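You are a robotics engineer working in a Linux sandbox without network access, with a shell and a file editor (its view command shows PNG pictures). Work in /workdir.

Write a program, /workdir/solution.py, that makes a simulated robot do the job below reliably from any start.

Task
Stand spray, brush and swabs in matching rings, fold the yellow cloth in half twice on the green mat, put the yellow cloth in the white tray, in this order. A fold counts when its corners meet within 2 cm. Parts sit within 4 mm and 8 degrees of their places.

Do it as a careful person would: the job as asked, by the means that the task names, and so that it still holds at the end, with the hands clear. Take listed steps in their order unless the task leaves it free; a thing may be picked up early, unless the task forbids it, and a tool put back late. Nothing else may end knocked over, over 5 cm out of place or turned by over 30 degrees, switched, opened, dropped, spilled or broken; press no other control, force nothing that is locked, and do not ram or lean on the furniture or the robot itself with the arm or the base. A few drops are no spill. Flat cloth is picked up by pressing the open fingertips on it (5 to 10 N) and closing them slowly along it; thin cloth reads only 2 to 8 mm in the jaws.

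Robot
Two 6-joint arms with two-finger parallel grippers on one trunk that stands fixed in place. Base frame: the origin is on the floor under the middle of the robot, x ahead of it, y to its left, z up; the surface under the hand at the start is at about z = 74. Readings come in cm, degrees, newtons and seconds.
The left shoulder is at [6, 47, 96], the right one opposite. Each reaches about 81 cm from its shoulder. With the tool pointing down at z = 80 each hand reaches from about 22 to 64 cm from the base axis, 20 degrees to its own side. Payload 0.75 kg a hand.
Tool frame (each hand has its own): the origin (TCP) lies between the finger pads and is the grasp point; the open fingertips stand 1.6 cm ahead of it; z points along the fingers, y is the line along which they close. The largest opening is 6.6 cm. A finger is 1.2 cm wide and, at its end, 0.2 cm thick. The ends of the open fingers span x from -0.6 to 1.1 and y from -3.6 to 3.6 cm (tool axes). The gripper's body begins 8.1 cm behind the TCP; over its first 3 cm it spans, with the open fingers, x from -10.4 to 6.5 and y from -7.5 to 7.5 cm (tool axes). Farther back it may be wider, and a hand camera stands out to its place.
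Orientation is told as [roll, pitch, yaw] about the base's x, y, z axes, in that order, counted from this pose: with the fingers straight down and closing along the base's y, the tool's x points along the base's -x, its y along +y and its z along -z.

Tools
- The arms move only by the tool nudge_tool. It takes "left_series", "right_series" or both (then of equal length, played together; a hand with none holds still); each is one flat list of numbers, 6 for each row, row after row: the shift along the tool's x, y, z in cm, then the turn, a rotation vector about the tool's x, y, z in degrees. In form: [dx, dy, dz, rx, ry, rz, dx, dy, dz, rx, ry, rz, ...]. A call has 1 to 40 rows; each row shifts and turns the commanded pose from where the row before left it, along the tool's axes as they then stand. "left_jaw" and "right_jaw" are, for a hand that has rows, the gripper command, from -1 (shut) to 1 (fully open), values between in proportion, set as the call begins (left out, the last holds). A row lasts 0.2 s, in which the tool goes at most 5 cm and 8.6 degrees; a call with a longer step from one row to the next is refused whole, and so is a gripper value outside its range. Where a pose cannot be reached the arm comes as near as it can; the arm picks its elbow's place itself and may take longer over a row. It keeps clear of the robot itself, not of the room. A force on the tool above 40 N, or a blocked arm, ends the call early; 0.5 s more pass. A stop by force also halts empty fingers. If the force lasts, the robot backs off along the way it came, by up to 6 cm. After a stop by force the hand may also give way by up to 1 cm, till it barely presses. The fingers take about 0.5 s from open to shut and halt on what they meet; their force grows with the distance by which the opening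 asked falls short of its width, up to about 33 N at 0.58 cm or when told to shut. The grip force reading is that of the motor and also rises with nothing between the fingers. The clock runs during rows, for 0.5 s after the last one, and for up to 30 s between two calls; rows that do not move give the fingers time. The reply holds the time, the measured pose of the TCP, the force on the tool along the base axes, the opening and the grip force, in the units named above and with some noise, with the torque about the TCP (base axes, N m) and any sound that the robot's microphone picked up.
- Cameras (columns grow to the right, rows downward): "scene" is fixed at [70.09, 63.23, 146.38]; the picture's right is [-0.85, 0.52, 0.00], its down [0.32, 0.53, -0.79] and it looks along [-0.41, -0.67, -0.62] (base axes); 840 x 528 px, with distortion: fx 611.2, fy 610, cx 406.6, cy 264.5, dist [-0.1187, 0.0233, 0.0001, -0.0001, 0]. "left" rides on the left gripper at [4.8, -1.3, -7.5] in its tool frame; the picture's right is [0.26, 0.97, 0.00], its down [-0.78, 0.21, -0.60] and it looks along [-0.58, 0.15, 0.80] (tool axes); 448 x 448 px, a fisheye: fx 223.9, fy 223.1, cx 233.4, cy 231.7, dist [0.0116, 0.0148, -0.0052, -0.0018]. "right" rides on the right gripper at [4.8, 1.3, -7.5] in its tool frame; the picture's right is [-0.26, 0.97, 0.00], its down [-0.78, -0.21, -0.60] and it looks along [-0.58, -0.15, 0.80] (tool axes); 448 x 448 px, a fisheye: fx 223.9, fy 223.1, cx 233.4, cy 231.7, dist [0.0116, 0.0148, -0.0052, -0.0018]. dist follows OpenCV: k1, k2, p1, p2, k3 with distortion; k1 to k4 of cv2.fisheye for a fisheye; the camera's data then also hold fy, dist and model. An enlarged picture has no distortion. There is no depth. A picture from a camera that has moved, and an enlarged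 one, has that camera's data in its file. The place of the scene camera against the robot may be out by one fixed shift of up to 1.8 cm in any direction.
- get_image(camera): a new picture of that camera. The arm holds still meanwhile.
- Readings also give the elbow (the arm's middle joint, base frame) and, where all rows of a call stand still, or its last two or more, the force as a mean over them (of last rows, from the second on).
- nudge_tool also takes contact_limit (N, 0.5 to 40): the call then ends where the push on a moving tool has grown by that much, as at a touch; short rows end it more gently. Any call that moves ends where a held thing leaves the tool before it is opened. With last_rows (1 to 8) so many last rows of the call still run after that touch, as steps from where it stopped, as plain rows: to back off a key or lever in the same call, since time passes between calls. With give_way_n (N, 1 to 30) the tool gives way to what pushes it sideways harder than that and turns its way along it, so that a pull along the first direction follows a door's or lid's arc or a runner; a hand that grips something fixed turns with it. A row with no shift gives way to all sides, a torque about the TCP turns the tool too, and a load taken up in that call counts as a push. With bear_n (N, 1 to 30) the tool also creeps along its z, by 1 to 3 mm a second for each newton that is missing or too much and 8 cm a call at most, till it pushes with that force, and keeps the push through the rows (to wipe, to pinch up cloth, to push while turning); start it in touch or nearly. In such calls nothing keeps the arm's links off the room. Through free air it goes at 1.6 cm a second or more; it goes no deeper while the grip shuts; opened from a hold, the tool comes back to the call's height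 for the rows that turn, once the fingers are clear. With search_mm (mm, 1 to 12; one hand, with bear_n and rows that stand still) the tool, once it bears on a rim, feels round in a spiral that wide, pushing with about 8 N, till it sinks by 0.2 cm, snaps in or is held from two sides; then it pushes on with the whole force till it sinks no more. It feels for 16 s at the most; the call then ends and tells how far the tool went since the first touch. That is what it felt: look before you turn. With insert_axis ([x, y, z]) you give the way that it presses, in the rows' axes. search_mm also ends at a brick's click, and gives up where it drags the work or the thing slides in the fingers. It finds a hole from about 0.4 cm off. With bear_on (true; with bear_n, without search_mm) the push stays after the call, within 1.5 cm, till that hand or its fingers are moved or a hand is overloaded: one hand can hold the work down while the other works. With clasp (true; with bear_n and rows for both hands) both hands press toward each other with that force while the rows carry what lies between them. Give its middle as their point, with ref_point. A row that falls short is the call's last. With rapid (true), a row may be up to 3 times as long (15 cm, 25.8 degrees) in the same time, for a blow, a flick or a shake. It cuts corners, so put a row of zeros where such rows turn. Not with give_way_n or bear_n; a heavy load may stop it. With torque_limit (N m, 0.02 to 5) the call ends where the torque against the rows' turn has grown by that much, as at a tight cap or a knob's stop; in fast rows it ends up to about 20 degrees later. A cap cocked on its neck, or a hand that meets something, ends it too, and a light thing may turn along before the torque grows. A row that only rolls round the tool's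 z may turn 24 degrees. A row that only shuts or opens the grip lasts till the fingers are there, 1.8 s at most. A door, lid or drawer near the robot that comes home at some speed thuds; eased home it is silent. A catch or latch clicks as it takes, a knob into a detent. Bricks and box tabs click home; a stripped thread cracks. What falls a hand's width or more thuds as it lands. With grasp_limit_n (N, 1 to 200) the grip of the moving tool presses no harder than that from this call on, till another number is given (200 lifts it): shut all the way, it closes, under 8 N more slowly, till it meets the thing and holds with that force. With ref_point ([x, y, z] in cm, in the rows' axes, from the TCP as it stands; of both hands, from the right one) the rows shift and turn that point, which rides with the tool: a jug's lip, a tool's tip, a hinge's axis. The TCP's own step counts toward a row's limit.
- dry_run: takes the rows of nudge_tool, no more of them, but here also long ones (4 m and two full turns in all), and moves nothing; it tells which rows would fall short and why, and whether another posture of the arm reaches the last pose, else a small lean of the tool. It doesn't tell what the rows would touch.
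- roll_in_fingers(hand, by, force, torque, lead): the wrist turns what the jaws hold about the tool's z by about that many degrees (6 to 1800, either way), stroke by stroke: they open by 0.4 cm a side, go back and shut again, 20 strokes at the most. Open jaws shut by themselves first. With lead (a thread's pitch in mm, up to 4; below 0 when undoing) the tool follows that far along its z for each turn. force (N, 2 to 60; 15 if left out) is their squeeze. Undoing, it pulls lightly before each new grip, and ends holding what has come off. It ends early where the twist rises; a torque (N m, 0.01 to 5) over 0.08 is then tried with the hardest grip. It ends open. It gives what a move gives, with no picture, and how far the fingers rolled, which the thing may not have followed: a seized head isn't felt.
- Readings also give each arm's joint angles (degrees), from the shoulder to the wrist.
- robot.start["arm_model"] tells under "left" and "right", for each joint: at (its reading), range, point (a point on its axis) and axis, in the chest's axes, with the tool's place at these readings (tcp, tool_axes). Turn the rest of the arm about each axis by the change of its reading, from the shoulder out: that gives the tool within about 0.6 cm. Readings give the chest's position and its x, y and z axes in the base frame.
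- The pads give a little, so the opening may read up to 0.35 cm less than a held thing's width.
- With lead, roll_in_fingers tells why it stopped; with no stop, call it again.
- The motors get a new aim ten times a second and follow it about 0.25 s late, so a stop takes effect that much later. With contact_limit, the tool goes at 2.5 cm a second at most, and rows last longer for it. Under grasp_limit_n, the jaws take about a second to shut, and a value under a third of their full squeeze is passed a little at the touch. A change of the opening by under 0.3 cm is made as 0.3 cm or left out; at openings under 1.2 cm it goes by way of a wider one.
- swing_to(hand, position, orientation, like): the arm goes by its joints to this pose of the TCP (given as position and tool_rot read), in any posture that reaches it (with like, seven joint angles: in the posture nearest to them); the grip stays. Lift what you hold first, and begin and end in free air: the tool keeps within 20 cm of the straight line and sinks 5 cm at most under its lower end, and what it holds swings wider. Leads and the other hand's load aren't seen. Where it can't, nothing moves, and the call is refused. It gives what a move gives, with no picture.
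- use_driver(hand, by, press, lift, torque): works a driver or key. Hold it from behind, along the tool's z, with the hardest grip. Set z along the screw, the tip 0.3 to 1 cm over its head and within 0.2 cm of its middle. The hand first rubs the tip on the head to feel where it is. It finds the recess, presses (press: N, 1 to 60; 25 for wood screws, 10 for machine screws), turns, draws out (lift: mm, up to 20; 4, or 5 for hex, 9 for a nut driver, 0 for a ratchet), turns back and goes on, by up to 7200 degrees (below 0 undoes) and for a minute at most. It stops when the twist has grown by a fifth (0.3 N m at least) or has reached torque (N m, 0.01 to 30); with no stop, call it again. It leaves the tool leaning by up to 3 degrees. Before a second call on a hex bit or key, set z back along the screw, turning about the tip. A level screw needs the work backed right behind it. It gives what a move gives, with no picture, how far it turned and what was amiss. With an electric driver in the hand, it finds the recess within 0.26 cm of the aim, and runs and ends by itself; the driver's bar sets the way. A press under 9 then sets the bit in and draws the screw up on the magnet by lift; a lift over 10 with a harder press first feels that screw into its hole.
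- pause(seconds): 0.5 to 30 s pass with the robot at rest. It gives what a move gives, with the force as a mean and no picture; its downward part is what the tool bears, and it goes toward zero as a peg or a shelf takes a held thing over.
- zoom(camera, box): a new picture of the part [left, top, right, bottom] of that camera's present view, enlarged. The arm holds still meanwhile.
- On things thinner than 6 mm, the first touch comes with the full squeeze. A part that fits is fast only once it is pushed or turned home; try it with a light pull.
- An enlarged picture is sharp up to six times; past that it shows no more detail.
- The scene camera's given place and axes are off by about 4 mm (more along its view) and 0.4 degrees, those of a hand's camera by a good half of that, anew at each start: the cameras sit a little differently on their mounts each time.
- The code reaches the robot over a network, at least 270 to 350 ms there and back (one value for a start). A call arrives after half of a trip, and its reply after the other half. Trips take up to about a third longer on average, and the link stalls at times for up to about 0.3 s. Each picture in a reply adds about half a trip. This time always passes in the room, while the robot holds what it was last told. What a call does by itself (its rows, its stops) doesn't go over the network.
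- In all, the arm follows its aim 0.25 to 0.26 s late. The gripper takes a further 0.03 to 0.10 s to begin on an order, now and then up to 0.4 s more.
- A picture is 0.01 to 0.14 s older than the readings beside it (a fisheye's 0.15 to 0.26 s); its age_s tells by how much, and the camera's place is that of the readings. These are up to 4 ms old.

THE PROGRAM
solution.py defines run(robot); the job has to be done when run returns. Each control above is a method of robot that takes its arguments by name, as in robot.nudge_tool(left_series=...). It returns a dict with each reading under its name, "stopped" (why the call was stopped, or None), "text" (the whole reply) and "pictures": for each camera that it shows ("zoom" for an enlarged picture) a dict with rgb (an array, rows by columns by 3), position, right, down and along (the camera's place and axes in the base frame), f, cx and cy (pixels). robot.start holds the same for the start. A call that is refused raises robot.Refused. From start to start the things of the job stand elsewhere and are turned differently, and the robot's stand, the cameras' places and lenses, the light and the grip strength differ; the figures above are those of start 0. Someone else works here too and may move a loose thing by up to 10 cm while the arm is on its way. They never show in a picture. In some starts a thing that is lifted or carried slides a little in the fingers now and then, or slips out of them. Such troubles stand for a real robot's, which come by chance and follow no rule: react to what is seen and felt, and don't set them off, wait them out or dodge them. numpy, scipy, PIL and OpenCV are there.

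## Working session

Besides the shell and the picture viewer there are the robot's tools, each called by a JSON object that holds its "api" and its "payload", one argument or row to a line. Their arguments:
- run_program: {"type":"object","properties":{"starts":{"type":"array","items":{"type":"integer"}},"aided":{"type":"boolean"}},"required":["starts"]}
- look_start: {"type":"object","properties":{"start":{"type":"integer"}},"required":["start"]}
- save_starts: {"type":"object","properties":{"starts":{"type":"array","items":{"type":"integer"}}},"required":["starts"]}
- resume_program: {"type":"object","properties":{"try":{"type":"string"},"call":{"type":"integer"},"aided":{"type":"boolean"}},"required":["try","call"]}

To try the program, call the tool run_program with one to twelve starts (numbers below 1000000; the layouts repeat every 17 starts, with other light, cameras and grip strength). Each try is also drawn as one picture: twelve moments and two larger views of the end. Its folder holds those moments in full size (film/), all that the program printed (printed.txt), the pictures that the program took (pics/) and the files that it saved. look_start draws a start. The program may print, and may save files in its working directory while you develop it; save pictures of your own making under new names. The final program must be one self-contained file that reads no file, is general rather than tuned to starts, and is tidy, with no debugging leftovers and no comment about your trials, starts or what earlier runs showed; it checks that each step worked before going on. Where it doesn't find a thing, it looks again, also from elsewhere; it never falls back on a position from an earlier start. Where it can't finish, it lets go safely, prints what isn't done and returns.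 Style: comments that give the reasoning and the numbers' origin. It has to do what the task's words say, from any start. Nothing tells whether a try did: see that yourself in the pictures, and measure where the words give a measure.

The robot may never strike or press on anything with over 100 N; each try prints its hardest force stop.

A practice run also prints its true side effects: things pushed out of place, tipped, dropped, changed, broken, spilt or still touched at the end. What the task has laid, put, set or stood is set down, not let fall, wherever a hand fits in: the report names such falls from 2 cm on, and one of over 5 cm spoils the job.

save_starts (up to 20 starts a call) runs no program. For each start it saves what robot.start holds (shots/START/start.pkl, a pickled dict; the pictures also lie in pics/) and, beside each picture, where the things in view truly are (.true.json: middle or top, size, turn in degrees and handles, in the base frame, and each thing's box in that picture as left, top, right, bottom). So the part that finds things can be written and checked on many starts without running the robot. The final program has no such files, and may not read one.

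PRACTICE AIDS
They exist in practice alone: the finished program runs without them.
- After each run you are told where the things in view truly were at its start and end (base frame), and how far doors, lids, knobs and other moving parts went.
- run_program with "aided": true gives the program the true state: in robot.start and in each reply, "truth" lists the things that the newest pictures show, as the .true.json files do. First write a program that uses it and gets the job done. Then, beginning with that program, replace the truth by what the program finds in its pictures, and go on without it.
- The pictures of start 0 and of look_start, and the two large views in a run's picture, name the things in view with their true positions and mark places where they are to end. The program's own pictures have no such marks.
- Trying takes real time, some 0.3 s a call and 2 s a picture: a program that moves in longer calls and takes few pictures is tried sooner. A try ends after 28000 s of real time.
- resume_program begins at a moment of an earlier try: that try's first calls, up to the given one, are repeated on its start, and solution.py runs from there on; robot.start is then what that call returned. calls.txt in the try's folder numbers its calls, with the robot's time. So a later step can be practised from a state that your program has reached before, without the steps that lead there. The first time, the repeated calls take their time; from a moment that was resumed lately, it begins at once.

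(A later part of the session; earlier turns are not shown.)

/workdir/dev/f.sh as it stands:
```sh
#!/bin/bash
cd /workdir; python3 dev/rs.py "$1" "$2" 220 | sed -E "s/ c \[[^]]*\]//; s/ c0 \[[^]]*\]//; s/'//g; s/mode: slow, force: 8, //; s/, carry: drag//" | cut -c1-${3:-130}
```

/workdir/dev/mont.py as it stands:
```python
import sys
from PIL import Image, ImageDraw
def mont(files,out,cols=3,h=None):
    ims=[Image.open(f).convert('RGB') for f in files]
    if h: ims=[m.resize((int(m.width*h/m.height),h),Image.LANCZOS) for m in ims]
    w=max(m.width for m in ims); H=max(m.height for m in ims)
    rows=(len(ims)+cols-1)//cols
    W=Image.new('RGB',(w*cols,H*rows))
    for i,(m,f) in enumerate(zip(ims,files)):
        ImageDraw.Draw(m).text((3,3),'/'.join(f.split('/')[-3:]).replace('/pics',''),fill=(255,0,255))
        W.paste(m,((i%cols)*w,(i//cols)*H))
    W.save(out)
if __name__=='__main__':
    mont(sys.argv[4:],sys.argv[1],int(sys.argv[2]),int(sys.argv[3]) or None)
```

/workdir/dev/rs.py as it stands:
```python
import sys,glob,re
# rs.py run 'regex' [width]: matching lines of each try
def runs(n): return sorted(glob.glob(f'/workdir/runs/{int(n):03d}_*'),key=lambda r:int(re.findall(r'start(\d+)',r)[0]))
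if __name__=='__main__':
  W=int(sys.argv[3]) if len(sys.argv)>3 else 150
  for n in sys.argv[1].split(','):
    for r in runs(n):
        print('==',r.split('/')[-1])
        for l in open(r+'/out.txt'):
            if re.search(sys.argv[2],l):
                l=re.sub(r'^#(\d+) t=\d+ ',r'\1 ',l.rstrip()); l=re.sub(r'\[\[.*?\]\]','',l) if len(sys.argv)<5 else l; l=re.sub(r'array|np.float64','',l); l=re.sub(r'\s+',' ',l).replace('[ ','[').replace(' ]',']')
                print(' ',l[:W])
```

{"api": "run_program", "payload": {
  "starts": [1,25,47,65,84,85,104,122,140,158,176,194],
  "aided": true
}}

```text
start 1: the program ran to its end; ended at 280 s after 176 calls; force stops 0; side effects: none; picture: runs/030_start1/film.png
truly, at the start (base frame, cm): screen spray middle [67.2, -24.4, 79.6], turned -13.0 degrees; dust brush middle [61.3, -25.4, 78.2], turned -84.0 degrees; swab tube middle [62.6, -31.8, 78.0], turned 173.0 degrees; yellow cloth middle [46.0, 10.0, 74.3], its own corners [[29.6, 26.9, 74.3], [29.3, -5.4, 74.3], [61.6, -6.2, 74.3], [61.8, 26.1, 74.3]], 100% lying open; green mat top [47.3, 8.0, 74.2], turned 90.0 degrees; white tray top [39.1, -25.0, 74.4], turned 90.0 degrees; white tray middle [41.8, -25.0, 75.7], turned -90.0 degrees; battery cell middle [38.8, -43.0, 75.5], turned 90.0 degrees; battery cell middle [34.8, -43.0, 75.5], turned -90.0 degrees; battery cell middle [42.8, -43.0, 75.5], turned 90.0 degrees; battery cell middle [46.8, -43.0, 75.5], turned -90.0 degrees; cell rest middle [44.8, -43.0, 74.5], turned -90.0 degrees; battery cell middle [50.8, -43.0, 75.5], turned -90.0 degrees; battery cell middle [54.8, -43.0, 75.5], turned 90.0 degrees
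truly, at the end (base frame, cm): screen spray middle [67.2, -24.4, 79.6], turned -13.0 degrees; dust brush middle [61.3, -25.4, 78.2], turned -84.0 degrees; swab tube middle [62.6, -31.8, 78.0], turned 173.0 degrees; yellow cloth middle [44.5, 6.4, 74.8], its own corners [[54.4, 13.2, 74.4], [52.2, 12.7, 74.8], [51.2, 13.1, 76.3], [52.8, 13.5, 74.3]], 27% lying open; green mat top [47.3, 8.0, 74.2], turned 90.0 degrees; white tray top [39.1, -25.0, 74.4], turned 90.0 degrees; port board middle [48.8, 58.8, 75.6], turned -90.0 degrees; white tray middle [41.8, -25.0, 75.7], turned -90.0 degrees; loudspeaker middle [54.7, 58.8, 75.7], turned -90.0 degrees; phone battery middle [48.7, 65.4, 75.7], turned -90.0 degrees; module rest middle [53.3, 63.0, 74.7], turned -90.0 degrees; vibration motor middle [54.7, 62.8, 75.7], turned -90.0 degrees; link strip middle [59.3, 63.4, 75.6], turned -90.0 degrees

start 25: the program ran to its end; ended at 268 s after 166 calls; force stops 0; side effects: none; picture: runs/030_start25/film.png
truly, at the start (base frame, cm): screen spray middle [59.1, -27.2, 79.6], turned 175.0 degrees; dust brush middle [71.4, -20.6, 78.2], turned 16.0 degrees; swab tube middle [63.7, -17.4, 78.0], turned 33.0 degrees; yellow cloth middle [46.0, 5.9, 74.3], its own corners [[28.0, 21.3, 74.3], [30.7, -10.9, 74.3], [62.9, -8.9, 74.3], [60.3, 23.3, 74.3]], 100% lying open; green mat top [47.3, 8.0, 74.2], turned 90.0 degrees; white tray top [39.1, -25.0, 74.4], turned 90.0 degrees; white tray middle [41.8, -25.0, 75.7], turned -90.0 degrees; battery cell middle [38.8, -43.0, 75.5], turned 90.0 degrees; battery cell middle [42.8, -43.0, 75.5], turned 90.0 degrees; battery cell middle [34.8, -43.0, 75.5], turned -90.0 degrees; battery cell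 middle [46.8, -43.0, 75.5], turned -90.0 degrees; cell rest middle [44.8, -43.0, 74.5], turned -90.0 degrees; battery cell middle [50.8, -43.0, 75.5], turned -90.0 degrees; battery cell middle [54.8, -43.0, 75.5], turned 90.0 degrees
truly, at the end (base frame, cm): screen spray middle [59.1, -27.2, 79.6], turned 175.0 degrees; dust brush middle [71.4, -20.6, 78.2], turned 16.0 degrees; swab tube middle [63.7, -17.4, 78.0], turned 33.0 degrees; yellow cloth middle [40.2, 6.5, 74.6], its own corners [[48.9, 14.9, 74.5], [48.6, 13.6, 74.7], [45.6, 14.0, 75.2], [48.6, 13.6, 74.3]], 26% lying open; green mat top [47.3, 8.0, 74.2], turned 90.0 degrees; white tray top [39.1, -25.0, 74.4], turned 90.0 degrees; white tray middle [41.8, -25.0, 75.7], turned -90.0 degrees; port board middle [48.8, 58.8, 75.6], turned -90.0 degrees; loudspeaker middle [54.7, 58.8, 75.7], turned -90.0 degrees; phone battery middle [48.7, 65.4, 75.7], turned -90.0 degrees; module rest middle [53.3, 63.0, 74.7], turned -90.0 degrees; vibration motor middle [54.7, 62.8, 75.7], turned -90.0 degrees; link strip middle [59.3, 63.4, 75.6], turned -90.0 degrees

start 47: the program ran to its end; ended at 322 s after 198 calls; force stops 0; side effects: none; picture: runs/030_start47/film.png
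truly, at the start (base frame, cm): screen spray middle [66.5, -18.6, 79.6], turned 165.0 degrees; dust brush middle [65.7, -30.4, 78.2], turned -76.0 degrees; swab tube middle [60.9, -41.2, 78.0], turned 7.0 degrees; yellow cloth middle [45.7, 5.7, 74.3], its own corners [[27.6, 21.0, 74.3], [30.5, -11.2, 74.3], [62.7, -9.0, 74.3], [59.8, 23.2, 74.3]], 100% lying open; green mat top [47.3, 8.0, 74.2], turned 90.0 degrees; white tray top [39.1, -25.0, 74.4], turned 90.0 degrees; battery cell middle [34.8, -43.0, 75.5], turned -90.0 degrees; battery cell middle [38.8, -43.0, 75.5], turned 90.0 degrees; white tray middle [41.8, -25.0, 75.7], turned -90.0 degrees; battery cell middle [42.8, -43.0, 75.5], turned 90.0 degrees; battery cell middle [46.8, -43.0, 75.5], turned -90.0 degrees; cell rest middle [44.8, -43.0, 74.5], turned -90.0 degrees; battery cell middle [50.8, -43.0, 75.5], turned -90.0 degrees; battery cell middle [54.8, -43.0, 75.5], turned 90.0 degrees
truly, at the end (base frame, cm): screen spray middle [66.5, -18.6, 79.6], turned 165.0 degrees; dust brush middle [65.7, -30.4, 78.2], turned -76.0 degrees; swab tube middle [60.9, -41.2, 78.0], turned 7.0 degrees; yellow cloth middle [41.0, 6.4, 74.9], its own corners [[49.6, 13.7, 74.5], [49.6, 12.6, 74.7], [40.0, 9.3, 76.9], [49.3, 13.1, 74.3]], 25% lying open; green mat top [47.3, 8.0, 74.2], turned 90.0 degrees; white tray top [39.1, -25.0, 74.4], turned 90.0 degrees; white tray middle [41.8, -25.0, 75.7], turned -90.0 degrees; port board middle [48.8, 58.8, 75.6], turned -90.0 degrees; loudspeaker middle [54.7, 58.8, 75.7], turned -90.0 degrees; phone battery middle [48.7, 65.4, 75.7], turned -90.0 degrees; vibration motor middle [54.7, 62.8, 75.7], turned -90.0 degrees; module rest middle [53.3, 63.0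, 74.7], turned -90.0 degrees; link strip middle [59.3, 63.4, 75.6], turned -90.0 degrees

start 65: the program ran to its end; ended at 266 s after 160 calls; force stops 0; side effects: none; picture: runs/030_start65/film.png
truly, at the start (base frame, cm): screen spray middle [63.2, -22.1, 79.6], turned 116.0 degrees; dust brush middle [67.5, -30.3, 78.2], turned -115.0 degrees; swab tube middle [58.9, -28.6, 78.0], turned 77.0 degrees; yellow cloth middle [46.5, 6.3, 74.3], its own corners [[28.2, 21.4, 74.3], [31.5, -10.8, 74.3], [63.7, -8.1, 74.3], [60.4, 24.0, 74.3]], 100% lying open; green mat top [47.3, 8.0, 74.2], turned 90.0 degrees; white tray top [39.1, -25.0, 74.4], turned 90.0 degrees; minus contact middle [35.6, -83.1, 75.5], turned -90.0 degrees; bridge contact middle [42.2, -83.1, 75.5], turned -90.0 degrees; white tray middle [41.8, -25.0, 75.7], turned -90.0 degrees; contact rest middle [44.8, -85.5, 74.5], turned -90.0 degrees; lower battery shell middle [44.8, -64.0, 74.6], turned -90.0 degrees
truly, at the end (base frame, cm): screen spray middle [63.2, -22.1, 79.6], turned 116.0 degrees; dust brush middle [67.5, -30.3, 78.2], turned -115.0 degrees; swab tube middle [58.9, -28.6, 78.0], turned 77.0 degrees; yellow cloth middle [49.4, 4.5, 74.9], its own corners [[57.4, 12.5, 74.5], [51.5, 9.5, 74.5], [57.2, 10.5, 75.5], [56.9, 11.7, 74.3]], 24% lying open; green mat top [47.3, 8.0, 74.2], turned 90.0 degrees; white tray top [39.1, -25.0, 74.4], turned 90.0 degrees; white tray middle [41.8, -25.0, 75.7], turned -90.0 degrees; port board middle [48.8, 58.8, 75.6], turned -90.0 degrees; loudspeaker middle [54.7, 58.8, 75.7], turned -90.0 degrees; phone battery middle [48.7, 65.4, 75.7], turned -90.0 degrees; module rest middle [53.3, 63.0,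 74.7], turned -90.0 degrees; vibration motor middle [54.7, 62.8, 75.7], turned -90.0 degrees; link strip middle [59.3, 63.4, 75.6], turned -90.0 degrees

start 84: the program ran to its end; ended at 322 s after 195 calls; force stops 0; side effects: none; picture: runs/030_start84/film.png
truly, at the start (base frame, cm): screen spray middle [60.3, -24.6, 79.6], turned 162.0 degrees; dust brush middle [66.1, -20.1, 78.2], turned 82.0 degrees; swab tube middle [71.7, -24.4, 78.0], turned -24.0 degrees; yellow cloth middle [45.5, 6.0, 74.3], its own corners [[27.3, 21.2, 74.3], [30.4, -11.0, 74.3], [62.6, -8.5, 74.3], [59.5, 23.6, 74.3]], 100% lying open; green mat top [47.3, 8.0, 74.2], turned 90.0 degrees; white tray top [39.1, -25.0, 74.4], turned 90.0 degrees; white tray middle [41.8, -25.0, 75.7], turned -90.0 degrees; battery cell middle [34.8, -43.0, 75.5], turned -90.0 degrees; battery cell middle [38.8, -43.0, 75.5], turned 90.0 degrees; battery cell middle [42.8, -43.0, 75.5], turned 90.0 degrees; battery cell middle [46.8, -43.0, 75.5], turned -90.0 degrees; cell rest middle [44.8, -43.0, 74.5], turned -90.0 degrees; battery cell middle [50.8, -43.0, 75.5], turned -90.0 degrees; battery cell middle [54.8, -43.0, 75.5], turned 90.0 degrees
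truly, at the end (base frame, cm): screen spray middle [60.3, -24.6, 79.6], turned 162.0 degrees; dust brush middle [66.1, -20.1, 78.2], turned 82.0 degrees; swab tube middle [71.7, -24.4, 78.0], turned -24.0 degrees; yellow cloth middle [40.2, 5.5, 74.7], its own corners [[49.9, 13.1, 74.4], [48.5, 10.9, 74.6], [47.0, 12.0, 75.9], [49.6, 11.6, 74.3]], 26% lying open; green mat top [47.3, 8.0, 74.2], turned 90.0 degrees; white tray top [39.1, -25.0, 74.4], turned 90.0 degrees; white tray middle [41.8, -25.0, 75.7], turned -90.0 degrees; port board middle [48.8, 58.8, 75.6], turned -90.0 degrees; loudspeaker middle [54.7, 58.8, 75.7], turned -90.0 degrees; phone battery middle [48.7, 65.4, 75.7], turned -90.0 degrees; vibration motor middle [54.7, 62.8, 75.7], turned -90.0 degrees; module rest middle [53.3, 63.0, 74.7], turned -90.0 degrees; link strip middle [59.3, 63.4, 75.6], turned -90.0 degrees

start 85: the program ran to its end; ended at 273 s after 171 calls; force stops 0; side effects: none; picture: runs/030_start85/film.png
truly, at the start (base frame, cm): screen spray middle [61.4, -45.0, 79.6], turned 40.0 degrees; dust brush middle [69.0, -16.5, 78.2], turned 88.0 degrees; swab tube middle [68.0, -30.9, 78.0], turned -88.0 degrees; yellow cloth middle [46.0, 7.0, 74.3], its own corners [[27.6, 22.0, 74.3], [31.1, -10.1, 74.3], [63.3, -7.3, 74.3], [59.8, 24.8, 74.3]], 100% lying open; green mat top [47.3, 8.0, 74.2], turned 90.0 degrees; white tray top [39.1, -25.0, 74.4], turned 90.0 degrees; minus contact middle [35.6, -83.1, 75.5], turned -90.0 degrees; bridge contact middle [42.2, -83.1, 75.5], turned -90.0 degrees; contact rest middle [44.8, -85.5, 74.5], turned -90.0 degrees; lower battery shell middle [44.8, -64.0, 74.6], turned -90.0 degrees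; white tray middle [41.8, -25.0, 75.7], turned -90.0 degrees; upper battery shell middle [56.3, -64.0, 74.7], turned -90.0 degrees; battery cell middle [34.8, -43.0, 75.5], turned -90.0 degrees
truly, at the end (base frame, cm): screen spray middle [61.4, -45.0, 79.6], turned 40.0 degrees; dust brush middle [69.0, -16.5, 78.2], turned 88.0 degrees; swab tube middle [68.0, -30.9, 78.0], turned -88.0 degrees; yellow cloth middle [39.7, 6.0, 75.1], its own corners [[46.6, 13.2, 74.4], [47.2, 13.4, 74.6], [46.0, 13.2, 74.8], [46.2, 12.0, 74.3]], 23% lying open; green mat top [47.3, 8.0, 74.2], turned 90.0 degrees; white tray top [39.1, -25.0, 74.4], turned 90.0 degrees; port board middle [48.8, 58.8, 75.6], turned -90.0 degrees; white tray middle [41.8, -25.0, 75.7], turned -90.0 degrees; loudspeaker middle [54.7, 58.8, 75.7], turned -90.0 degrees; phone battery middle [48.7, 65.4, 75.7], turned -90.0 degrees; module rest middle [53.3, 63.0, 74.7], turned -90.0 degrees; vibration motor middle [54.7, 62.8, 75.7], turned -90.0 degrees; link strip middle [59.3, 63.4, 75.6], turned -90.0 degrees

start 104: the program ran to its end; ended at 268 s after 164 calls; force stops 0; side effects: none; picture: runs/030_start104/film.png
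truly, at the start (base frame, cm): screen spray middle [71.4, -23.9, 79.6], turned 0.0 degrees; dust brush middle [58.7, -35.9, 78.2], turned -178.0 degrees; swab tube middle [58.8, -26.3, 78.0], turned -145.0 degrees; yellow cloth middle [50.5, -1.5, 74.3], its own corners [[31.9, 13.1, 74.3], [35.9, -18.9, 74.3], [68.0, -15.5, 74.3], [64.0, 16.5, 74.3]], 100% lying open; green mat top [47.3, -2.0, 74.2], turned 90.0 degrees; white tray top [39.1, -35.0, 74.4], turned 90.0 degrees; white tray middle [41.8, -35.0, 75.7], turned -90.0 degrees; battery cell middle [34.8, -53.0, 75.5], turned -90.0 degrees; battery cell middle [38.8, -53.0, 75.5], turned 90.0 degrees; battery cell middle [42.8, -53.0, 75.5], turned 90.0 degrees; battery cell middle [46.8, -53.0, 75.5], turned -90.0 degrees; cell rest middle [44.8, -53.0, 74.5], turned -90.0 degrees; battery cell middle [50.8, -53.0, 75.5], turned -90.0 degrees; battery cell middle [54.8, -53.0, 75.5], turned 90.0 degrees
truly, at the end (base frame, cm): screen spray middle [71.4, -23.9, 79.6], turned 0.0 degrees; dust brush middle [58.7, -35.9, 78.2], turned -178.0 degrees; swab tube middle [58.8, -26.3, 78.0], turned -145.0 degrees; yellow cloth middle [47.7, 5.0, 74.8], its own corners [[56.2, 13.5, 74.9], [55.8, 11.5, 74.9], [44.7, 7.3, 74.9], [54.5, 11.1, 74.3]], 26% lying open; green mat top [47.3, -2.0, 74.2], turned 90.0 degrees; white tray top [39.1, -35.0, 74.4], turned 90.0 degrees; port board middle [48.8, 48.8, 75.6], turned -90.0 degrees; loudspeaker middle [54.7, 48.8, 75.7], turned -90.0 degrees; phone battery middle [48.7, 55.4, 75.7], turned -90.0 degrees; module rest middle [53.3, 53.0, 74.7], turned -90.0 degrees; vibration motor middle [54.7, 52.8, 75.7], turned -90.0 degrees; white tray middle [41.8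, -35.0, 75.7], turned -90.0 degrees; link strip middle [59.3, 53.4, 75.6], turned -90.0 degrees

start 122: the program ran to its end; ended at 260 s after 164 calls; force stops 0; side effects: none; picture: runs/030_start122/film.png
truly, at the start (base frame, cm): screen spray middle [63.0, -22.0, 79.6], turned 85.0 degrees; dust brush middle [58.3, -20.8, 78.2], turned 3.0 degrees; swab tube middle [67.3, -28.1, 78.0], turned 127.0 degrees; yellow cloth middle [45.0, 7.6, 74.3], its own corners [[26.8, 22.7, 74.3], [30.0, -9.4, 74.3], [62.2, -6.9, 74.3], [58.9, 25.3, 74.3]], 100% lying open; green mat top [47.3, 8.0, 74.2], turned 90.0 degrees; white tray top [39.1, -25.0, 74.4], turned 90.0 degrees; battery cell middle [42.8, -43.0, 75.5], turned 90.0 degrees; battery cell middle [46.8, -43.0, 75.5], turned -90.0 degrees; battery cell middle [38.8, -43.0, 75.5], turned 90.0 degrees; battery cell middle [50.8, -43.0, 75.5], turned -90.0 degrees; cell rest middle [44.8, -43.0, 74.5], turned -90.0 degrees; battery cell middle [34.8, -43.0, 75.5], turned -90.0 degrees; battery cell middle [54.8, -43.0, 75.5], turned 90.0 degrees; white tray middle [41.8, -25.0, 75.7], turned -90.0 degrees; lower battery shell middle [44.8, -64.0, 74.6], turned -90.0 degrees; upper battery shell middle [56.3, -64.0, 74.7], turned -90.0 degrees
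truly, at the end (base frame, cm): screen spray middle [63.0, -22.0, 79.6], turned 85.0 degrees; dust brush middle [58.3, -20.8, 78.2], turned 3.0 degrees; swab tube middle [67.3, -28.1, 78.0], turned 127.0 degrees; yellow cloth middle [39.7, 7.3, 74.7], its own corners [[46.2, 15.6, 74.5], [48.4, 14.9, 74.7], [44.9, 15.2, 76.1], [46.4, 14.7, 74.3]], 27% lying open; green mat top [47.3, 8.0, 74.2], turned 90.0 degrees; white tray top [39.1, -25.0, 74.4], turned 90.0 degrees; port board middle [48.8, 58.8, 75.6], turned -90.0 degrees; white tray middle [41.8, -25.0, 75.7], turned -90.0 degrees; loudspeaker middle [54.7, 58.8, 75.7], turned -90.0 degrees; phone battery middle [48.7, 65.4, 75.7], turned -90.0 degrees; module rest middle [53.3, 63.0, 74.7], turned -90.0 degrees; vibration motor middle [54.7, 62.8, 75.7], turned -90.0 degrees; link strip middle [59.3, 63.4, 75.6], turned -90.0 degrees

start 140: the program ran to its end; ended at 271 s after 168 calls; force stops 0; side effects: none; picture: runs/030_start140/film.png
truly, at the start (base frame, cm): screen spray middle [63.7, -40.5, 79.6], turned -136.0 degrees; dust brush middle [59.7, -25.6, 78.2], turned -145.0 degrees; swab tube middle [68.8, -22.5, 78.0], turned -136.0 degrees; yellow cloth middle [47.5, 6.2, 74.3], its own corners [[29.7, 21.9, 74.3], [32.0, -10.4, 74.3], [64.2, -8.8, 74.3], [62.0, 23.4, 74.3]], 100% lying open; green mat top [47.3, 3.0, 74.2], turned 90.0 degrees; white tray top [39.1, -30.0, 74.4], turned 90.0 degrees; battery cell middle [38.8, -48.0, 75.5], turned 90.0 degrees; white tray middle [41.8, -30.0, 75.7], turned -90.0 degrees; battery cell middle [42.8, -48.0, 75.5], turned 90.0 degrees; battery cell middle [34.8, -48.0, 75.5], turned -90.0 degrees; battery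 cell middle [46.8, -48.0, 75.5], turned -90.0 degrees; cell rest middle [44.8, -48.0, 74.5], turned -90.0 degrees; battery cell middle [50.8, -48.0, 75.5], turned -90.0 degrees; battery cell middle [54.8, -48.0, 75.5], turned 90.0 degrees; lower battery shell middle [44.8, -69.0, 74.6], turned -90.0 degrees; upper battery shell middle [56.3, -69.0, 74.7], turned -90.0 degrees
truly, at the end (base frame, cm): screen spray middle [63.7, -40.5, 79.6], turned -136.0 degrees; dust brush middle [59.7, -25.6, 78.2], turned -145.0 degrees; swab tube middle [68.8, -22.5, 78.0], turned -136.0 degrees; yellow cloth middle [39.6, 7.5, 74.8], its own corners [[47.7, 15.6, 74.5], [47.3, 14.9, 74.7], [46.4, 15.3, 74.8], [47.5, 14.2, 74.3]], 25% lying open; green mat top [47.3, 3.0, 74.2], turned 90.0 degrees; white tray top [39.1, -30.0, 74.4], turned 90.0 degrees; port board middle [48.8, 53.8, 75.6], turned -90.0 degrees; loudspeaker middle [54.7, 53.8, 75.7], turned -90.0 degrees; white tray middle [41.8, -30.0, 75.7], turned -90.0 degrees; phone battery middle [48.7, 60.4, 75.7], turned -90.0 degrees; module rest middle [53.3, 58.0, 74.7], turned -90.0 degrees; vibration motor middle [54.7, 57.8, 75.7], turned -90.0 degrees; link strip middle [59.3, 58.4, 75.6], turned -90.0 degrees

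start 158: the program ran to its end; ended at 261 s after 163 calls; force stops 0; side effects: none; picture: runs/030_start158/film.png
truly, at the start (base frame, cm): screen spray middle [72.9, -24.1, 79.6], turned 88.0 degrees; dust brush middle [60.4, -28.3, 78.2], turned -36.0 degrees; swab tube middle [61.7, -41.7, 78.0], turned 133.0 degrees; yellow cloth middle [48.7, -3.0, 74.3], its own corners [[29.2, 10.5, 74.3], [35.2, -21.3, 74.3], [67.0, -16.0, 74.3], [61.1, 15.8, 74.3]], 100% lying open; green mat top [47.3, -2.0, 74.2], turned 90.0 degrees; white tray top [39.1, -35.0, 74.4], turned 90.0 degrees; battery cell middle [38.8, -53.0, 75.5], turned 90.0 degrees; battery cell middle [42.8, -53.0, 75.5], turned 90.0 degrees; battery cell middle [34.8, -53.0, 75.5], turned -90.0 degrees; battery cell middle [46.8, -53.0, 75.5], turned -90.0 degrees; white tray middle [41.8, -35.0, 75.7], turned -90.0 degrees; cell rest middle [44.8, -53.0, 74.5], turned -90.0 degrees; battery cell middle [50.8, -53.0, 75.5], turned -90.0 degrees; battery cell middle [54.8, -53.0, 75.5], turned 90.0 degrees; lower battery shell middle [44.8, -74.0, 74.6], turned -90.0 degrees; upper battery shell middle [56.3, -74.0, 74.7], turned -90.0 degrees
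truly, at the end (base frame, cm): screen spray middle [72.9, -24.1, 79.6], turned 88.0 degrees; dust brush middle [60.4, -28.3, 78.2], turned -36.0 degrees; swab tube middle [61.7, -41.7, 78.0], turned 133.0 degrees; yellow cloth middle [41.4, 6.0, 74.8], its own corners [[48.9, 14.9, 74.4], [51.3, 10.1, 75.7], [48.7, 13.1, 74.9], [48.7, 12.8, 74.3]], 28% lying open; green mat top [47.3, -2.0, 74.2], turned 90.0 degrees; white tray top [39.1, -35.0, 74.4], turned 90.0 degrees; port board middle [48.8, 48.8, 75.6], turned -90.0 degrees; loudspeaker middle [54.7, 48.8, 75.7], turned -90.0 degrees; phone battery middle [48.7, 55.4, 75.7], turned -90.0 degrees; module rest middle [53.3, 53.0, 74.7], turned -90.0 degrees; vibration motor middle [54.7, 52.8, 75.7], turned -90.0 degrees; white tray middle [41.8, -35.0, 75.7], turned -90.0 degrees; link strip middle [59.3, 53.4, 75.6], turned -90.0 degrees

start 176: the program ran to its end; ended at 265 s after 155 calls; force stops 0; side effects: polish cloth is still touched; picture: runs/030_start176/film.png
truly, at the start (base frame, cm): screen spray middle [61.7, -24.2, 79.6], turned 8.0 degrees; dust brush middle [62.6, -29.8, 78.2], turned 40.0 degrees; swab tube middle [70.8, -25.1, 78.0], turned -26.0 degrees; yellow cloth middle [49.1, 4.6, 74.3], its own corners [[30.7, 19.5, 74.3], [34.2, -12.6, 74.3], [66.4, -9.7, 74.3], [62.9, 22.4, 74.3]], 100% lying open; green mat top [47.3, 8.0, 74.2], turned 90.0 degrees; white tray top [39.1, -25.0, 74.4], turned 90.0 degrees; battery cell middle [38.8, -43.0, 75.5], turned 90.0 degrees; battery cell middle [42.8, -43.0, 75.5], turned 90.0 degrees; battery cell middle [34.8, -43.0, 75.5], turned -90.0 degrees; white tray middle [41.8, -25.0, 75.7], turned -90.0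 degrees; battery cell middle [46.8, -43.0, 75.5], turned -90.0 degrees; cell rest middle [44.8, -43.0, 74.5], turned -90.0 degrees; battery cell middle [50.8, -43.0, 75.5], turned -90.0 degrees; battery cell middle [54.8, -43.0, 75.5], turned 90.0 degrees; lower battery shell middle [44.8, -64.0, 74.6], turned -90.0 degrees; upper battery shell middle [56.3, -64.0, 74.7], turned -90.0 degrees
truly, at the end (base frame, cm): screen spray middle [61.7, -24.2, 79.6], turned 8.0 degrees; dust brush middle [62.6, -29.8, 78.2], turned 40.0 degrees; swab tube middle [70.8, -25.1, 78.0], turned -26.0 degrees; yellow cloth middle [46.2, 3.4, 75.5], its own corners [[62.3, 11.8, 74.3], [34.8, 3.8, 75.6], [35.4, 2.3, 74.3], [60.7, 10.5, 74.3]], 40% lying open; green mat top [47.3, 8.0, 74.2], turned 90.0 degrees; white tray top [39.1, -25.0, 74.4], turned 90.0 degrees; white tray middle [41.8, -25.0, 75.7], turned -90.0 degrees; battery cell middle [38.8, -43.0, 75.5], turned 90.0 degrees; battery cell middle [34.8, -43.0, 75.5], turned -90.0 degrees; battery cell middle [42.8, -43.0, 75.5], turned 90.0 degrees; cell rest middle [44.8, -43.0, 74.5], turned -90.0 degrees; battery cell middle [46.8, -43.0, 75.5], turned -90.0 degrees; battery cell middle [50.8, -43.0, 75.5], turned -90.0 degrees

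start 194: the program ran to its end; ended at 204 s after 118 calls; force stops 0; side effects: polish cloth is still touched; picture: runs/030_start194/film.png
truly, at the start (base frame, cm): screen spray middle [67.1, -28.9, 79.6], turned -89.0 degrees; dust brush middle [61.1, -39.8, 78.2], turned 88.0 degrees; swab tube middle [60.5, -25.8, 78.0], turned -92.0 degrees; yellow cloth middle [49.2, 7.8, 74.3], its own corners [[32.6, 24.6, 74.3], [32.7, -7.7, 74.3], [65.0, -8.3, 74.3], [64.9, 24.0, 74.3]], 100% lying open; green mat top [47.3, 8.0, 74.2], turned 90.0 degrees; white tray top [39.1, -25.0, 74.4], turned 90.0 degrees; battery cell middle [38.8, -43.0, 75.5], turned 90.0 degrees; battery cell middle [34.8, -43.0, 75.5], turned -90.0 degrees; white tray middle [41.8, -25.0, 75.7], turned -90.0 degrees; battery cell middle [42.8, -43.0, 75.5], turned 90.0 degrees; battery cell middle [46.8, -43.0, 75.5], turned -90.0 degrees; cell rest middle [44.8, -43.0, 74.5], turned -90.0 degrees; battery cell middle [50.8, -43.0, 75.5], turned -90.0 degrees; battery cell middle [54.8, -43.0, 75.5], turned 90.0 degrees
truly, at the end (base frame, cm): screen spray middle [67.1, -28.9, 79.6], turned -89.0 degrees; dust brush middle [61.1, -39.8, 78.2], turned 88.0 degrees; swab tube middle [60.5, -25.8, 78.0], turned -92.0 degrees; yellow cloth middle [45.8, 5.9, 74.6], its own corners [[62.7, 13.7, 74.4], [30.4, 12.2, 74.5], [29.3, 12.0, 74.3], [61.4, 12.8, 74.3]], 49% lying open; green mat top [47.3, 8.0, 74.2], turned 90.0 degrees; white tray top [39.1, -25.0, 74.4], turned 90.0 degrees; white tray middle [41.8, -25.0, 75.7], turned -90.0 degrees; battery cell middle [34.8, -43.0, 75.5], turned -90.0 degrees; battery cell middle [38.8, -43.0, 75.5], turned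 90.0 degrees
```

```bash
cd /workdir; dev/f.sh 030 ' V |NIP left [1-3]|NIP right [1-3]|FOLD|EMPTY|PINCHED.*c1|corner|moved \[|FREED|TRIAL|TROUBLE|Error' 150 | sed -E 's/e: 3.0, e2: 2.4, H: 9, //; s/ 0-1 .*//'; python3 dev/mont.py /tmp/m.png 6 330 $(for s in 1 25 47 65 84 85 104 122 140 158 176 194; do ls runs/030_start$s/dbg_*FOLD2_left.png; done)
```

```text
== 030_start1
  0 V {d: 4.2, roll: 10.5, pre: (0, 1.5), fwd: 0, over: 0.0}
  43 FOLD1 top 75.9 3-0 [-1.6 0.4 0.] 2-1 [-1.7 -0.3 -0.1]
  59 PINCHED right 0 -10 0.46 0.43 aim -0.2 [0.4, 0.6, 0.2, 0.3, 0.2, -1.0] c1 [4.1 -11.9 0.3] c2 [5.7 -11.1 -1.5]
  62 corner [-0.2 -1.8 1.1] [0. -1.8 0.1]
  79 PINCHED left 0 -10 0.3 0.3 aim -0.2 [0.4, 0.3, 0.0, 0.0, 0.2, 0.5] c1 [1.4 -3.4 2.3] c2 [2.7 -2. -0.2]
  90 moved [-1. 0.6 0.] miss [-0.4 -0.98 0.29] [-0.2 0.64 0.12] 0.3 0.29
  99 FREED x [1.5 1.1 -0.2] y [-0.2 -0.8 -0.3] z [0.1 0.4 1.9] max 2.5 top 78.1
  109 FOLD2 x [1.5 1.1 -0.3] y [-0.2 -0.8 -0.6] z [0.1 0.5 2.1] max 2.8 top 78.3
  129 TRIAL B pinch [-0.1 -0.1 -1.3 -1.3] end [0. -1.3 -1.] moved -3.9
  146 TRIAL E pinch [-1.2 -1.5 -1.9 -1.9] end [0.1 -0.3 -0.2] moved -4.1
  154 EMPTY right
  164 EMPTY right
  174 EMPTY right
  176 TROUBLE Traceback (most recent call last):
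   for k in range(3): trial(F, bench, list(TRIALS)[(VAR + 3 * k + VAR // 9) % 9], away)
== 030_start25
  0 V {d: 4.2, roll: 14, pre: (0, 1.5), fwd: 3, over: 0.0}
  43 FOLD1 top 75.8 3-0 [-1.5 -0.6 -0.1] 2-1 [-1.1 -0.5 -0.1]
  60 PINCHED right 0 -10 0.44 0.34 aim -0.2 [0.2, 0.4, 0.1, 0.1, 0.0, -0.3, -0.5] c1 [3.7 -12.3 0.] c2 [4.8 -11.1 -1.2]
  63 corner [0.1 -0.9 1.] [0.1 -1.2 0.4]
  81 PINCHED left 0 -10 0.27 0.25 aim -0.1 [0.3, 0.2, 0.1, 0.2, 0.0, 0.5, -0.0] c1 [1.6 -3.5 2.1] c2 [2.6 -1.6 0.8]
  92 moved [0. 0.1 0.] miss [0.01 -0.58 0.49] [-0.44 0.2 -0.15] 0.27 0.34
  101 FREED x [1.6 1.5 0.2] y [0.6 -0.6 -1.2] z [0.1 0.3 0.9] max 2.4 top 77.8
  111 FOLD2 x [1.6 1.5 0.3] y [0.6 -0.6 -1.] z [0.1 0.3 0.9] max 2.2 top 76.9
  131 TRIAL C pinch [-3.1 -4.4 -4.6 -5.5] end [-1. -1.1 -2.1] moved -3.1
  149 TRIAL F pinch [-2.1 -2.4 -2.4 -2.6] end [-0.3 -0.2 -0.5] moved -4.8
  166 TRIAL I pinch [-2.2 -2.3 -2.5 -3.2] end [-0. -0.2 -0.7] moved -4.6
== 030_start47
  0 V {d: 4.2, roll: s, pre: (0, 1.5), fwd: 0, over: 0.0}
  31 NIP left 1 [0.42] 0.23 0.2 aim err 0.18 ASYM -0.85 span 26.5
  45 NIP left 2 [0.28] 0.28 0.28 aim err -0.21 ASYM 0.10 span 26.5
  71 FOLD1 top 75.8 3-0 [-1.3 -0.4 -0.2] 2-1 [-1.2 -0.2 -0.1]
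  86 PINCHED right 0 -10 0.28 0.28 aim -0.1 [0.4, 0.5, 0.2, -0.4, -0.3, -0.1] c1 [3.7 -12.3 1.] c2 [4.6 -11.6 -1.1]
  89 corner [-0.4 -1.1 0.8] [0.1 -1.4 0.1]
  104 PINCHED left 0 -10 0.17 0.17 aim -0.2 [0.3, 0.3, 0.2, -0.0, -0.5, -0.7] c1 [0.2 -3. 3.1] c2 [5.5 -2.4 -2.5]
  115 moved [-0.4 0.1 0.] miss [-0.21 -0.43 2.12] [0.12 1.25 3.06] 0.17 0.28
  124 FREED x [0.9 3.1 -11.1] y [0.5 -0.5 -5.9] z [0.2 0.1 0.7] max 15.2 top 78.3
  138 FOLD2 x [0.9 3.1 -11.1] y [0.5 -0.5 -5.9] z [0.2 0.1 0.7] max 15.2 top 78.3
  158 TRIAL D pinch [0. 0. -0.4 1.] end [-0.3 -1.8 -0.1] moved -3.1
  179 TRIAL G pinch [-7.8 -8.3 -9.4 -7.8] end [-0.3 -0.7 4.2] moved -7.8
  198 TRIAL J pinch [0. 0. 0. 0.4] end [0. -0.3 -2.] moved -1.5
== 030_start65
  0 V {d: 4.2, roll: 10.5, pre: (1.5, 3), fwd: 3, over: 0.0}
  43 FOLD1 top 75.5 3-0 [-1.6 -0.6 -0.1] 2-1 [-1.4 -0.3 -0.2]
  59 PINCHED right 0 -10 0.35 0.35 aim -0.3 [0.3, 0.5, -0.0, 0.1, 0.3, -0.8] c1 [4.5 -11.4 -0.7] c2 [5.6 -11.2 -1.2]
  62 corner [0. -2.9 1.4] [0.3 -3.1 0.1]
  78 PINCHED left 0 -10 0.16 0.16 aim -0.1 [0.2, 0.1, 0.2, 0.0, 0.1, -0.4] c1 [0.4 -1.2 1.8] c2 [0.3 -0.6 2.]
  89 moved [0. 0. 0.] miss [-0.45 -1.01 0.48] [-0.4 0.76 0.57] 0.16 0.35
  98 FREED x [0. -3.2 -0.5] y [0.8 -3.5 -1.] z [0.2 0.4 1.4] max 5.4 top 77.8
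  111 FOLD2 x [0.6 -3.6 1.6] y [0.8 -2.8 -2.1] z [0.2 0.2 1.1] max 5.5 top 77.6
  130 TRIAL E pinch [-1.7 -1.7 -2.8 -2.9] end [-0.2 -1.6 -1.2] moved -4.3
  138 EMPTY right
  148 EMPTY right
  158 EMPTY right
  160 TROUBLE Traceback (most recent call last):
   for k in range(3): trial(F, bench, list(TRIALS)[(VAR + 3 * k + VAR // 9) % 9], away)
== 030_start84
  0 V {d: 4.2, roll: 14, pre: (1.5, 3), fwd: 0, over: 0.0}
  31 NIP left 1 [1.4] 0.66 0.28 aim err -0.41 ASYM 1.25 span 24.7
  45 NIP left 2 [0.52] 0.28 0.26 aim err 0.20 ASYM -1.21 span 22.5
  71 FOLD1 top 77.8 3-0 [-2.3 -0.4 -0.1] 2-1 [-0.9 -1. 0.]
  88 PINCHED right 0 -10 0.28 0.18 aim -0.1 [0.3, 0.6, 0.9, 1.3, 1.7, 2.0, 2.3] c1 [1.9 -12.8 -0.6] c2 [2.6 -11.6 -0.6]
  91 corner [0.5 -1.9 2.9] [-0.1 -0.8 0.1]
  107 PINCHED left 0 -32 0.28 0.28 aim -0.6 [0.4, 0.2, 0.1, -0.0, 0.1, -0.0, -0.2] c1 [1.7 -3.8 2.7] c2 [3.1 -1.4 -0.3]
  118 moved [0. 0. 0.] miss [-0.15 -0.46 0.48] [-0.17 0.63 0.8] 0.28 0.16
  127 FREED x [2.2 1.7 -4.1] y [0.8 -1.1 0.3] z [0.1 0.2 1.9] max 6.6 top 77.6
  140 FOLD2 x [2.4 2.1 0.9] y [0.9 -1.7 -0.1] z [0.1 0.1 1.6] max 2.8 top 77.3
  159 TRIAL F pinch [0. -0.4 -0.6 -0.8] end [-1.9 -2.1 -2.3] moved -2.4
  176 TRIAL I pinch [-0.9 -1.4 -1.7 -1.9] end [-0.4 -0.4 -0.7] moved -5.4
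  195 TRIAL C pinch [0. 0. -0.6 -0.9] end [-0. -0.6 -0.6] moved -4.0
== 030_start85
  0 V {d: 4.2, roll: s, pre: (1.5, 3), fwd: 3, over: 0.0}
  43 FOLD1 top 75.8 3-0 [-1.1 -0.6 -0.2] 2-1 [-1. -0.6 -0.1]
  58 PINCHED right 0 -10 0.76 0.76 aim -0.3 [0.4, 0.5, 0.5, -0.7, -1.0, -0.3] c1 [3.7 -12.3 1.] c2 [4.8 -11.6 -1.5]
  61 corner [0.3 -1.3 2.4] [0.1 -1.7 0.1]
  78 PINCHED left 0 -10 0.19 0.19 aim 0.0 [0.3, 0.5, 0.2, 0.2, -0.2, 0.1] c1 [1.2 -1.9 2.2] c2 [2. -1.2 -1.3]
  89 moved [-0.5 0.6 0.] miss [-0.12 -0.64 1.97] [-0.07 0.83 2.04] 0.19 0.74
  98 FREED x [0.6 -5.4 -10.2] y [1.2 0.5 -3.4] z [0.2 2.9 0.4] max 11.7 top 77.6
  112 FOLD2 x [0.6 2.2 -9.4] y [1.2 1.1 -4.3] z [0.2 0.5 0.4] max 12.8 top 77.3
  135 TRIAL G pinch [-6.1 -6.4 -7.5 -8.4] end [-0.2 -1.3 1.6] moved -6.1
  153 TRIAL J pinch [0. -0.1 0. 0.2] end [0. 0.1 7.6] moved -5.5
  171 TRIAL D pinch [0. 0. 0. 0.1] end [-0. 0. -0.] moved -3.1
== 030_start104
  0 V {d: 3.6, roll: 10.5, pre: (0, 1.5), fwd: 0, over: 0.0}
  44 FOLD1 top 76.7 3-0 [-3.5 -1.4 -0.2] 2-1 [-1.5 -0.1 -0.1]
  60 PINCHED right 0 -10 0.59 0.3 aim -0.1 [0.4, 0.5, 0.5, -0.2, -0.1, 0.1] c1 [2.6 -11.2 -0.7] c2 [3.7 -11.4 -0.9]
  63 corner [-0.5 -1.7 0.3] [-0.1 -1.5 0.1]
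  79 PINCHED left 0 -10 0.37 0.15 aim 0.0 [0.3, 0.2, 0.1, 0.3, 0.2, 0.2] c1 [0.9 -1.7 2.3] c2 [2.6 -2.3 -0.8]
  90 moved [-0.4 0.1 0.] miss [-0.52 -0.9 0.16] [-0.17 0.74 0.57] 0.15 0.3
  99 FREED x [2.3 2.1 -9.4] y [1.5 -0.7 -7.2] z [0.8 0.5 0.5] max 14.6 top 77.5
  108 FOLD2 x [2.8 2.9 -8.8] y [1.7 -0.3 -6.5] z [0.1 0.2 0.4] max 14.2 top 77.3
  125 TRIAL H pinch [0. 0. -0. -0.1] end [-0.1 -0. -0.1] moved 0.0
  145 TRIAL B pinch [0. -0.5 -1.1 -0.8] end [-0.8 -1.2 -0.2] moved -4.8
  164 TRIAL E pinch [-0.6 -1.1 -1.1 -0.8] end [-0.5 -0.4 -0.2] moved -0.6
== 030_start122
  0 V {d: 3.6, roll: 14, pre: (0, 1.5), fwd: 3, over: 0.0}
  43 FOLD1 top 75.4 3-0 [-1.4 -0.3 -0.1] 2-1 [-1.2 -0.1 -0.2]
  59 PINCHED right 0 -10 0.3 0.26 aim -0.3 [0.2, 0.4, -0.0, -0.1, -0.3, 0.2] c1 [2.4 -12.8 1.5] c2 [3.4 -12.3 -0.9]
  62 corner [-0.2 -0.8 1.7] [0. -1.1 0.1]
  77 PINCHED left 0 -42 0.26 0.26 aim -0.1 [0.2, 0.1, 0.2, -0.3, -0.0, -0.3] c1 [1.1 -3.5 3.] c2 [0.6 -2. 0.2]
  88 moved [-1.2 0.9 0.] miss [-0.27 -0.94 0.43] [-0.64 0.55 0.3] 0.26 0.26
  97 FREED x [0.6 0. -3.1] y [0.5 -1.6 -1.4] z [0.3 4.3 1.4] max 4.6 top 78.6
  109 FOLD2 x [0.8 3.1 1.2] y [0.3 -0.7 -0.9] z [0.3 0.2 1.7] max 3.2 top 76.6
  127 TRIAL I pinch [-2.5 -2.7 -2.9 -3.8] end [-0.1 -0.2 -1.2] moved -4.2
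  147 TRIAL C pinch [-4.9 -5.5 -5.6 -6.2] end [-0.6 -0.6 -1.2] moved -4.9
  164 TRIAL F pinch [0. 0.1 0.1 0.1] end [-0.3 -0.3 -0.3] moved -4.8
== 030_start140
  0 V {d: 3.6, roll: s, pre: (0, 1.5), fwd: 0, over: 0.0}
  43 FOLD1 top 76.3 3-0 [-1.2 -0.2 -0.2] 2-1 [-1.1 -0.1 -0.2]
  57 PINCHED right 0 -10 0.62 0.62 aim -0.1 [0.3, 0.6, 0.2, -1.0, -0.5] c1 [3.4 -11.9 -0.7] c2 [4.4 -12.1 -0.9]
  60 corner [-0.1 -1.3 0.3] [0. -1.1 0.1]
  76 PINCHED left 0 -10 0.23 0.23 aim 0.0 [0.3, 0.5, 0.4, 0.3, 0.2] c1 [0.6 -1.2 3.6] c2 [0.6 -1.3 3.]
  87 moved [-0.3 0.3 0.] miss [-0.28 -0.88 2.21] [-0.09 1.14 2.18] 0.23 0.6
  96 FREED x [0.8 1.8 0.6] y [0.5 -0.2 0.3] z [0.2 0.2 0.5] max 1.8 top 77.4
  110 FOLD2 x [0.9 1.9 0.8] y [0.5 -0.2 0.1] z [0.2 0.2 0.5] max 1.9 top 77.4
  130 TRIAL J pinch [-5. -5.2 -6.3 -6.2] end [1. -0.1 -0.] moved -4.9
  148 TRIAL D pinch [0. 0. 0. -0.2] end [-0.8 -0.9 -1.1] moved -4.7
  168 TRIAL G pinch [0.1 0.3 0.3 0.6] end [-0.9 -1.1 -0.8] moved -4.2
== 030_start158
  0 V {d: 3.6, roll: 10.5, pre: (1.5, 3), fwd: 3, over: 0.0}
  44 FOLD1 top 76.9 3-0 [-0.9 -1.6 -0.2] 2-1 [-0.8 0. -0.1]
  60 PINCHED right 0 -10 0.32 0.2 aim -0.1 [0.2, 0.5, 0.2, 0.1, -0.1, 0.1] c1 [3. -12.3 -0.9] c2 [3.5 -12.2 -1.1]
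  63 corner [0. -1.3 1.8] [0. -1.3 0.1]
  78 PINCHED left 0 -10 0.42 0.32 aim -0.0 [0.3, 0.3, 0.0, 0.1, -0.1, -0.3] c1 [1.8 -0.8 0.8] c2 [2. -1.8 -0.4]
  89 moved [-0.3 0.3 0.] miss [-0.17 -0.67 0.33] [-0.36 0.25 0.31] 0.3 0.18
  98 FREED x [0.4 -0.6 -2.5] y [1.9 -0.4 1.9] z [0.3 2.1 0.9] max 3.3 top 76.8
  109 FOLD2 x [0.9 3.5 1.9] y [1.7 -3.6 -0.9] z [0.2 1.5 0.5] max 6.0 top 77.9
  129 TRIAL C pinch [0. -0.1 -0.1 -0.5] end [-0.6 -0.4 -0.9] moved -3.6
  147 TRIAL F pinch [0. 0. 0. -0.] end [-0.5 -0.3 -0.5] moved -4.6
  163 TRIAL I pinch [-0.5 -0.6 -0.7 -1.5] end [0.3 -0. -0.4] moved -4.2
== 030_start176
  0 V {d: 3.6, roll: 14, pre: (1.5, 3), fwd: 0, over: 0.0}
  31 NIP left 1 [1.19] 0.81 0.32 aim err 0.28 ASYM -0.31 span 25.3
  54 NIP right 1 [1.51] 0.9 0.87 aim err 0.04 ASYM 0.66 span 25.6
  69 NIP right 2 [0.52] 0.52 0.41 aim err 0.45 ASYM -0.02 span 23.1
  86 FOLD1 top 75.8 3-0 [-1.6 -1.3 0.] 2-1 [-1.5 -1.3 0.]
  102 PINCHED right 0 -10 0.29 0.26 aim -0.2 [0.3, 0.2, 0.1, 0.0, 0.2, -0.5] c1 [2.9 -12.3 -1.6] c2 [4.2 -10.3 -1.6]
  105 corner [0.2 -1.9 0.1] [0.9 -2.8 0.1]
  117 EMPTY left
  121 corner [1. -3.2 0.1] [1.5 -3.6 0.1]
  133 EMPTY left
  139 corner [3.5 -5. 1.2] [5.5 -6.6 0.6]
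  151 EMPTY left
  155 TROUBLE Traceback (most recent call last):
== 030_start194
  0 V {d: 3.6, roll: s, pre: (1.5, 3), fwd: 3, over: 0.0}
  41 NIP right 1 [0.27] 0.27 0.27 aim err -0.01 ASYM -0.39 span 25.7
  58 FOLD1 top 76.5 3-0 [-1.4 -1. -0.1] 2-1 [-1.2 -0.3 -0.2]
  72 PINCHED right 0 -10 0.51 0.21 aim 0.2 [0.3, 0.3, -0.0, -0.4, 0.2] c1 [2.1 -12.3 -1.2] c2 [3.2 -12.1 -1.4]
  75 corner [0.2 -1.7 1.4] [0.5 -1.2 1.9]
  86 EMPTY left
  90 corner [0. -2.2 0.3] [0.1 -1.9 0.1]
  101 EMPTY left
  105 corner [0. -2.1 0.3] [0.1 -2. 0.1]
  116 EMPTY left
  118 TROUBLE Traceback (most recent call last):ls: cannot access 'runs/030_start176/dbg_*FOLD2_left.png': No such file or directory
ls: cannot access 'runs/030_start194/dbg_*FOLD2_left.png': No such file or directory
```

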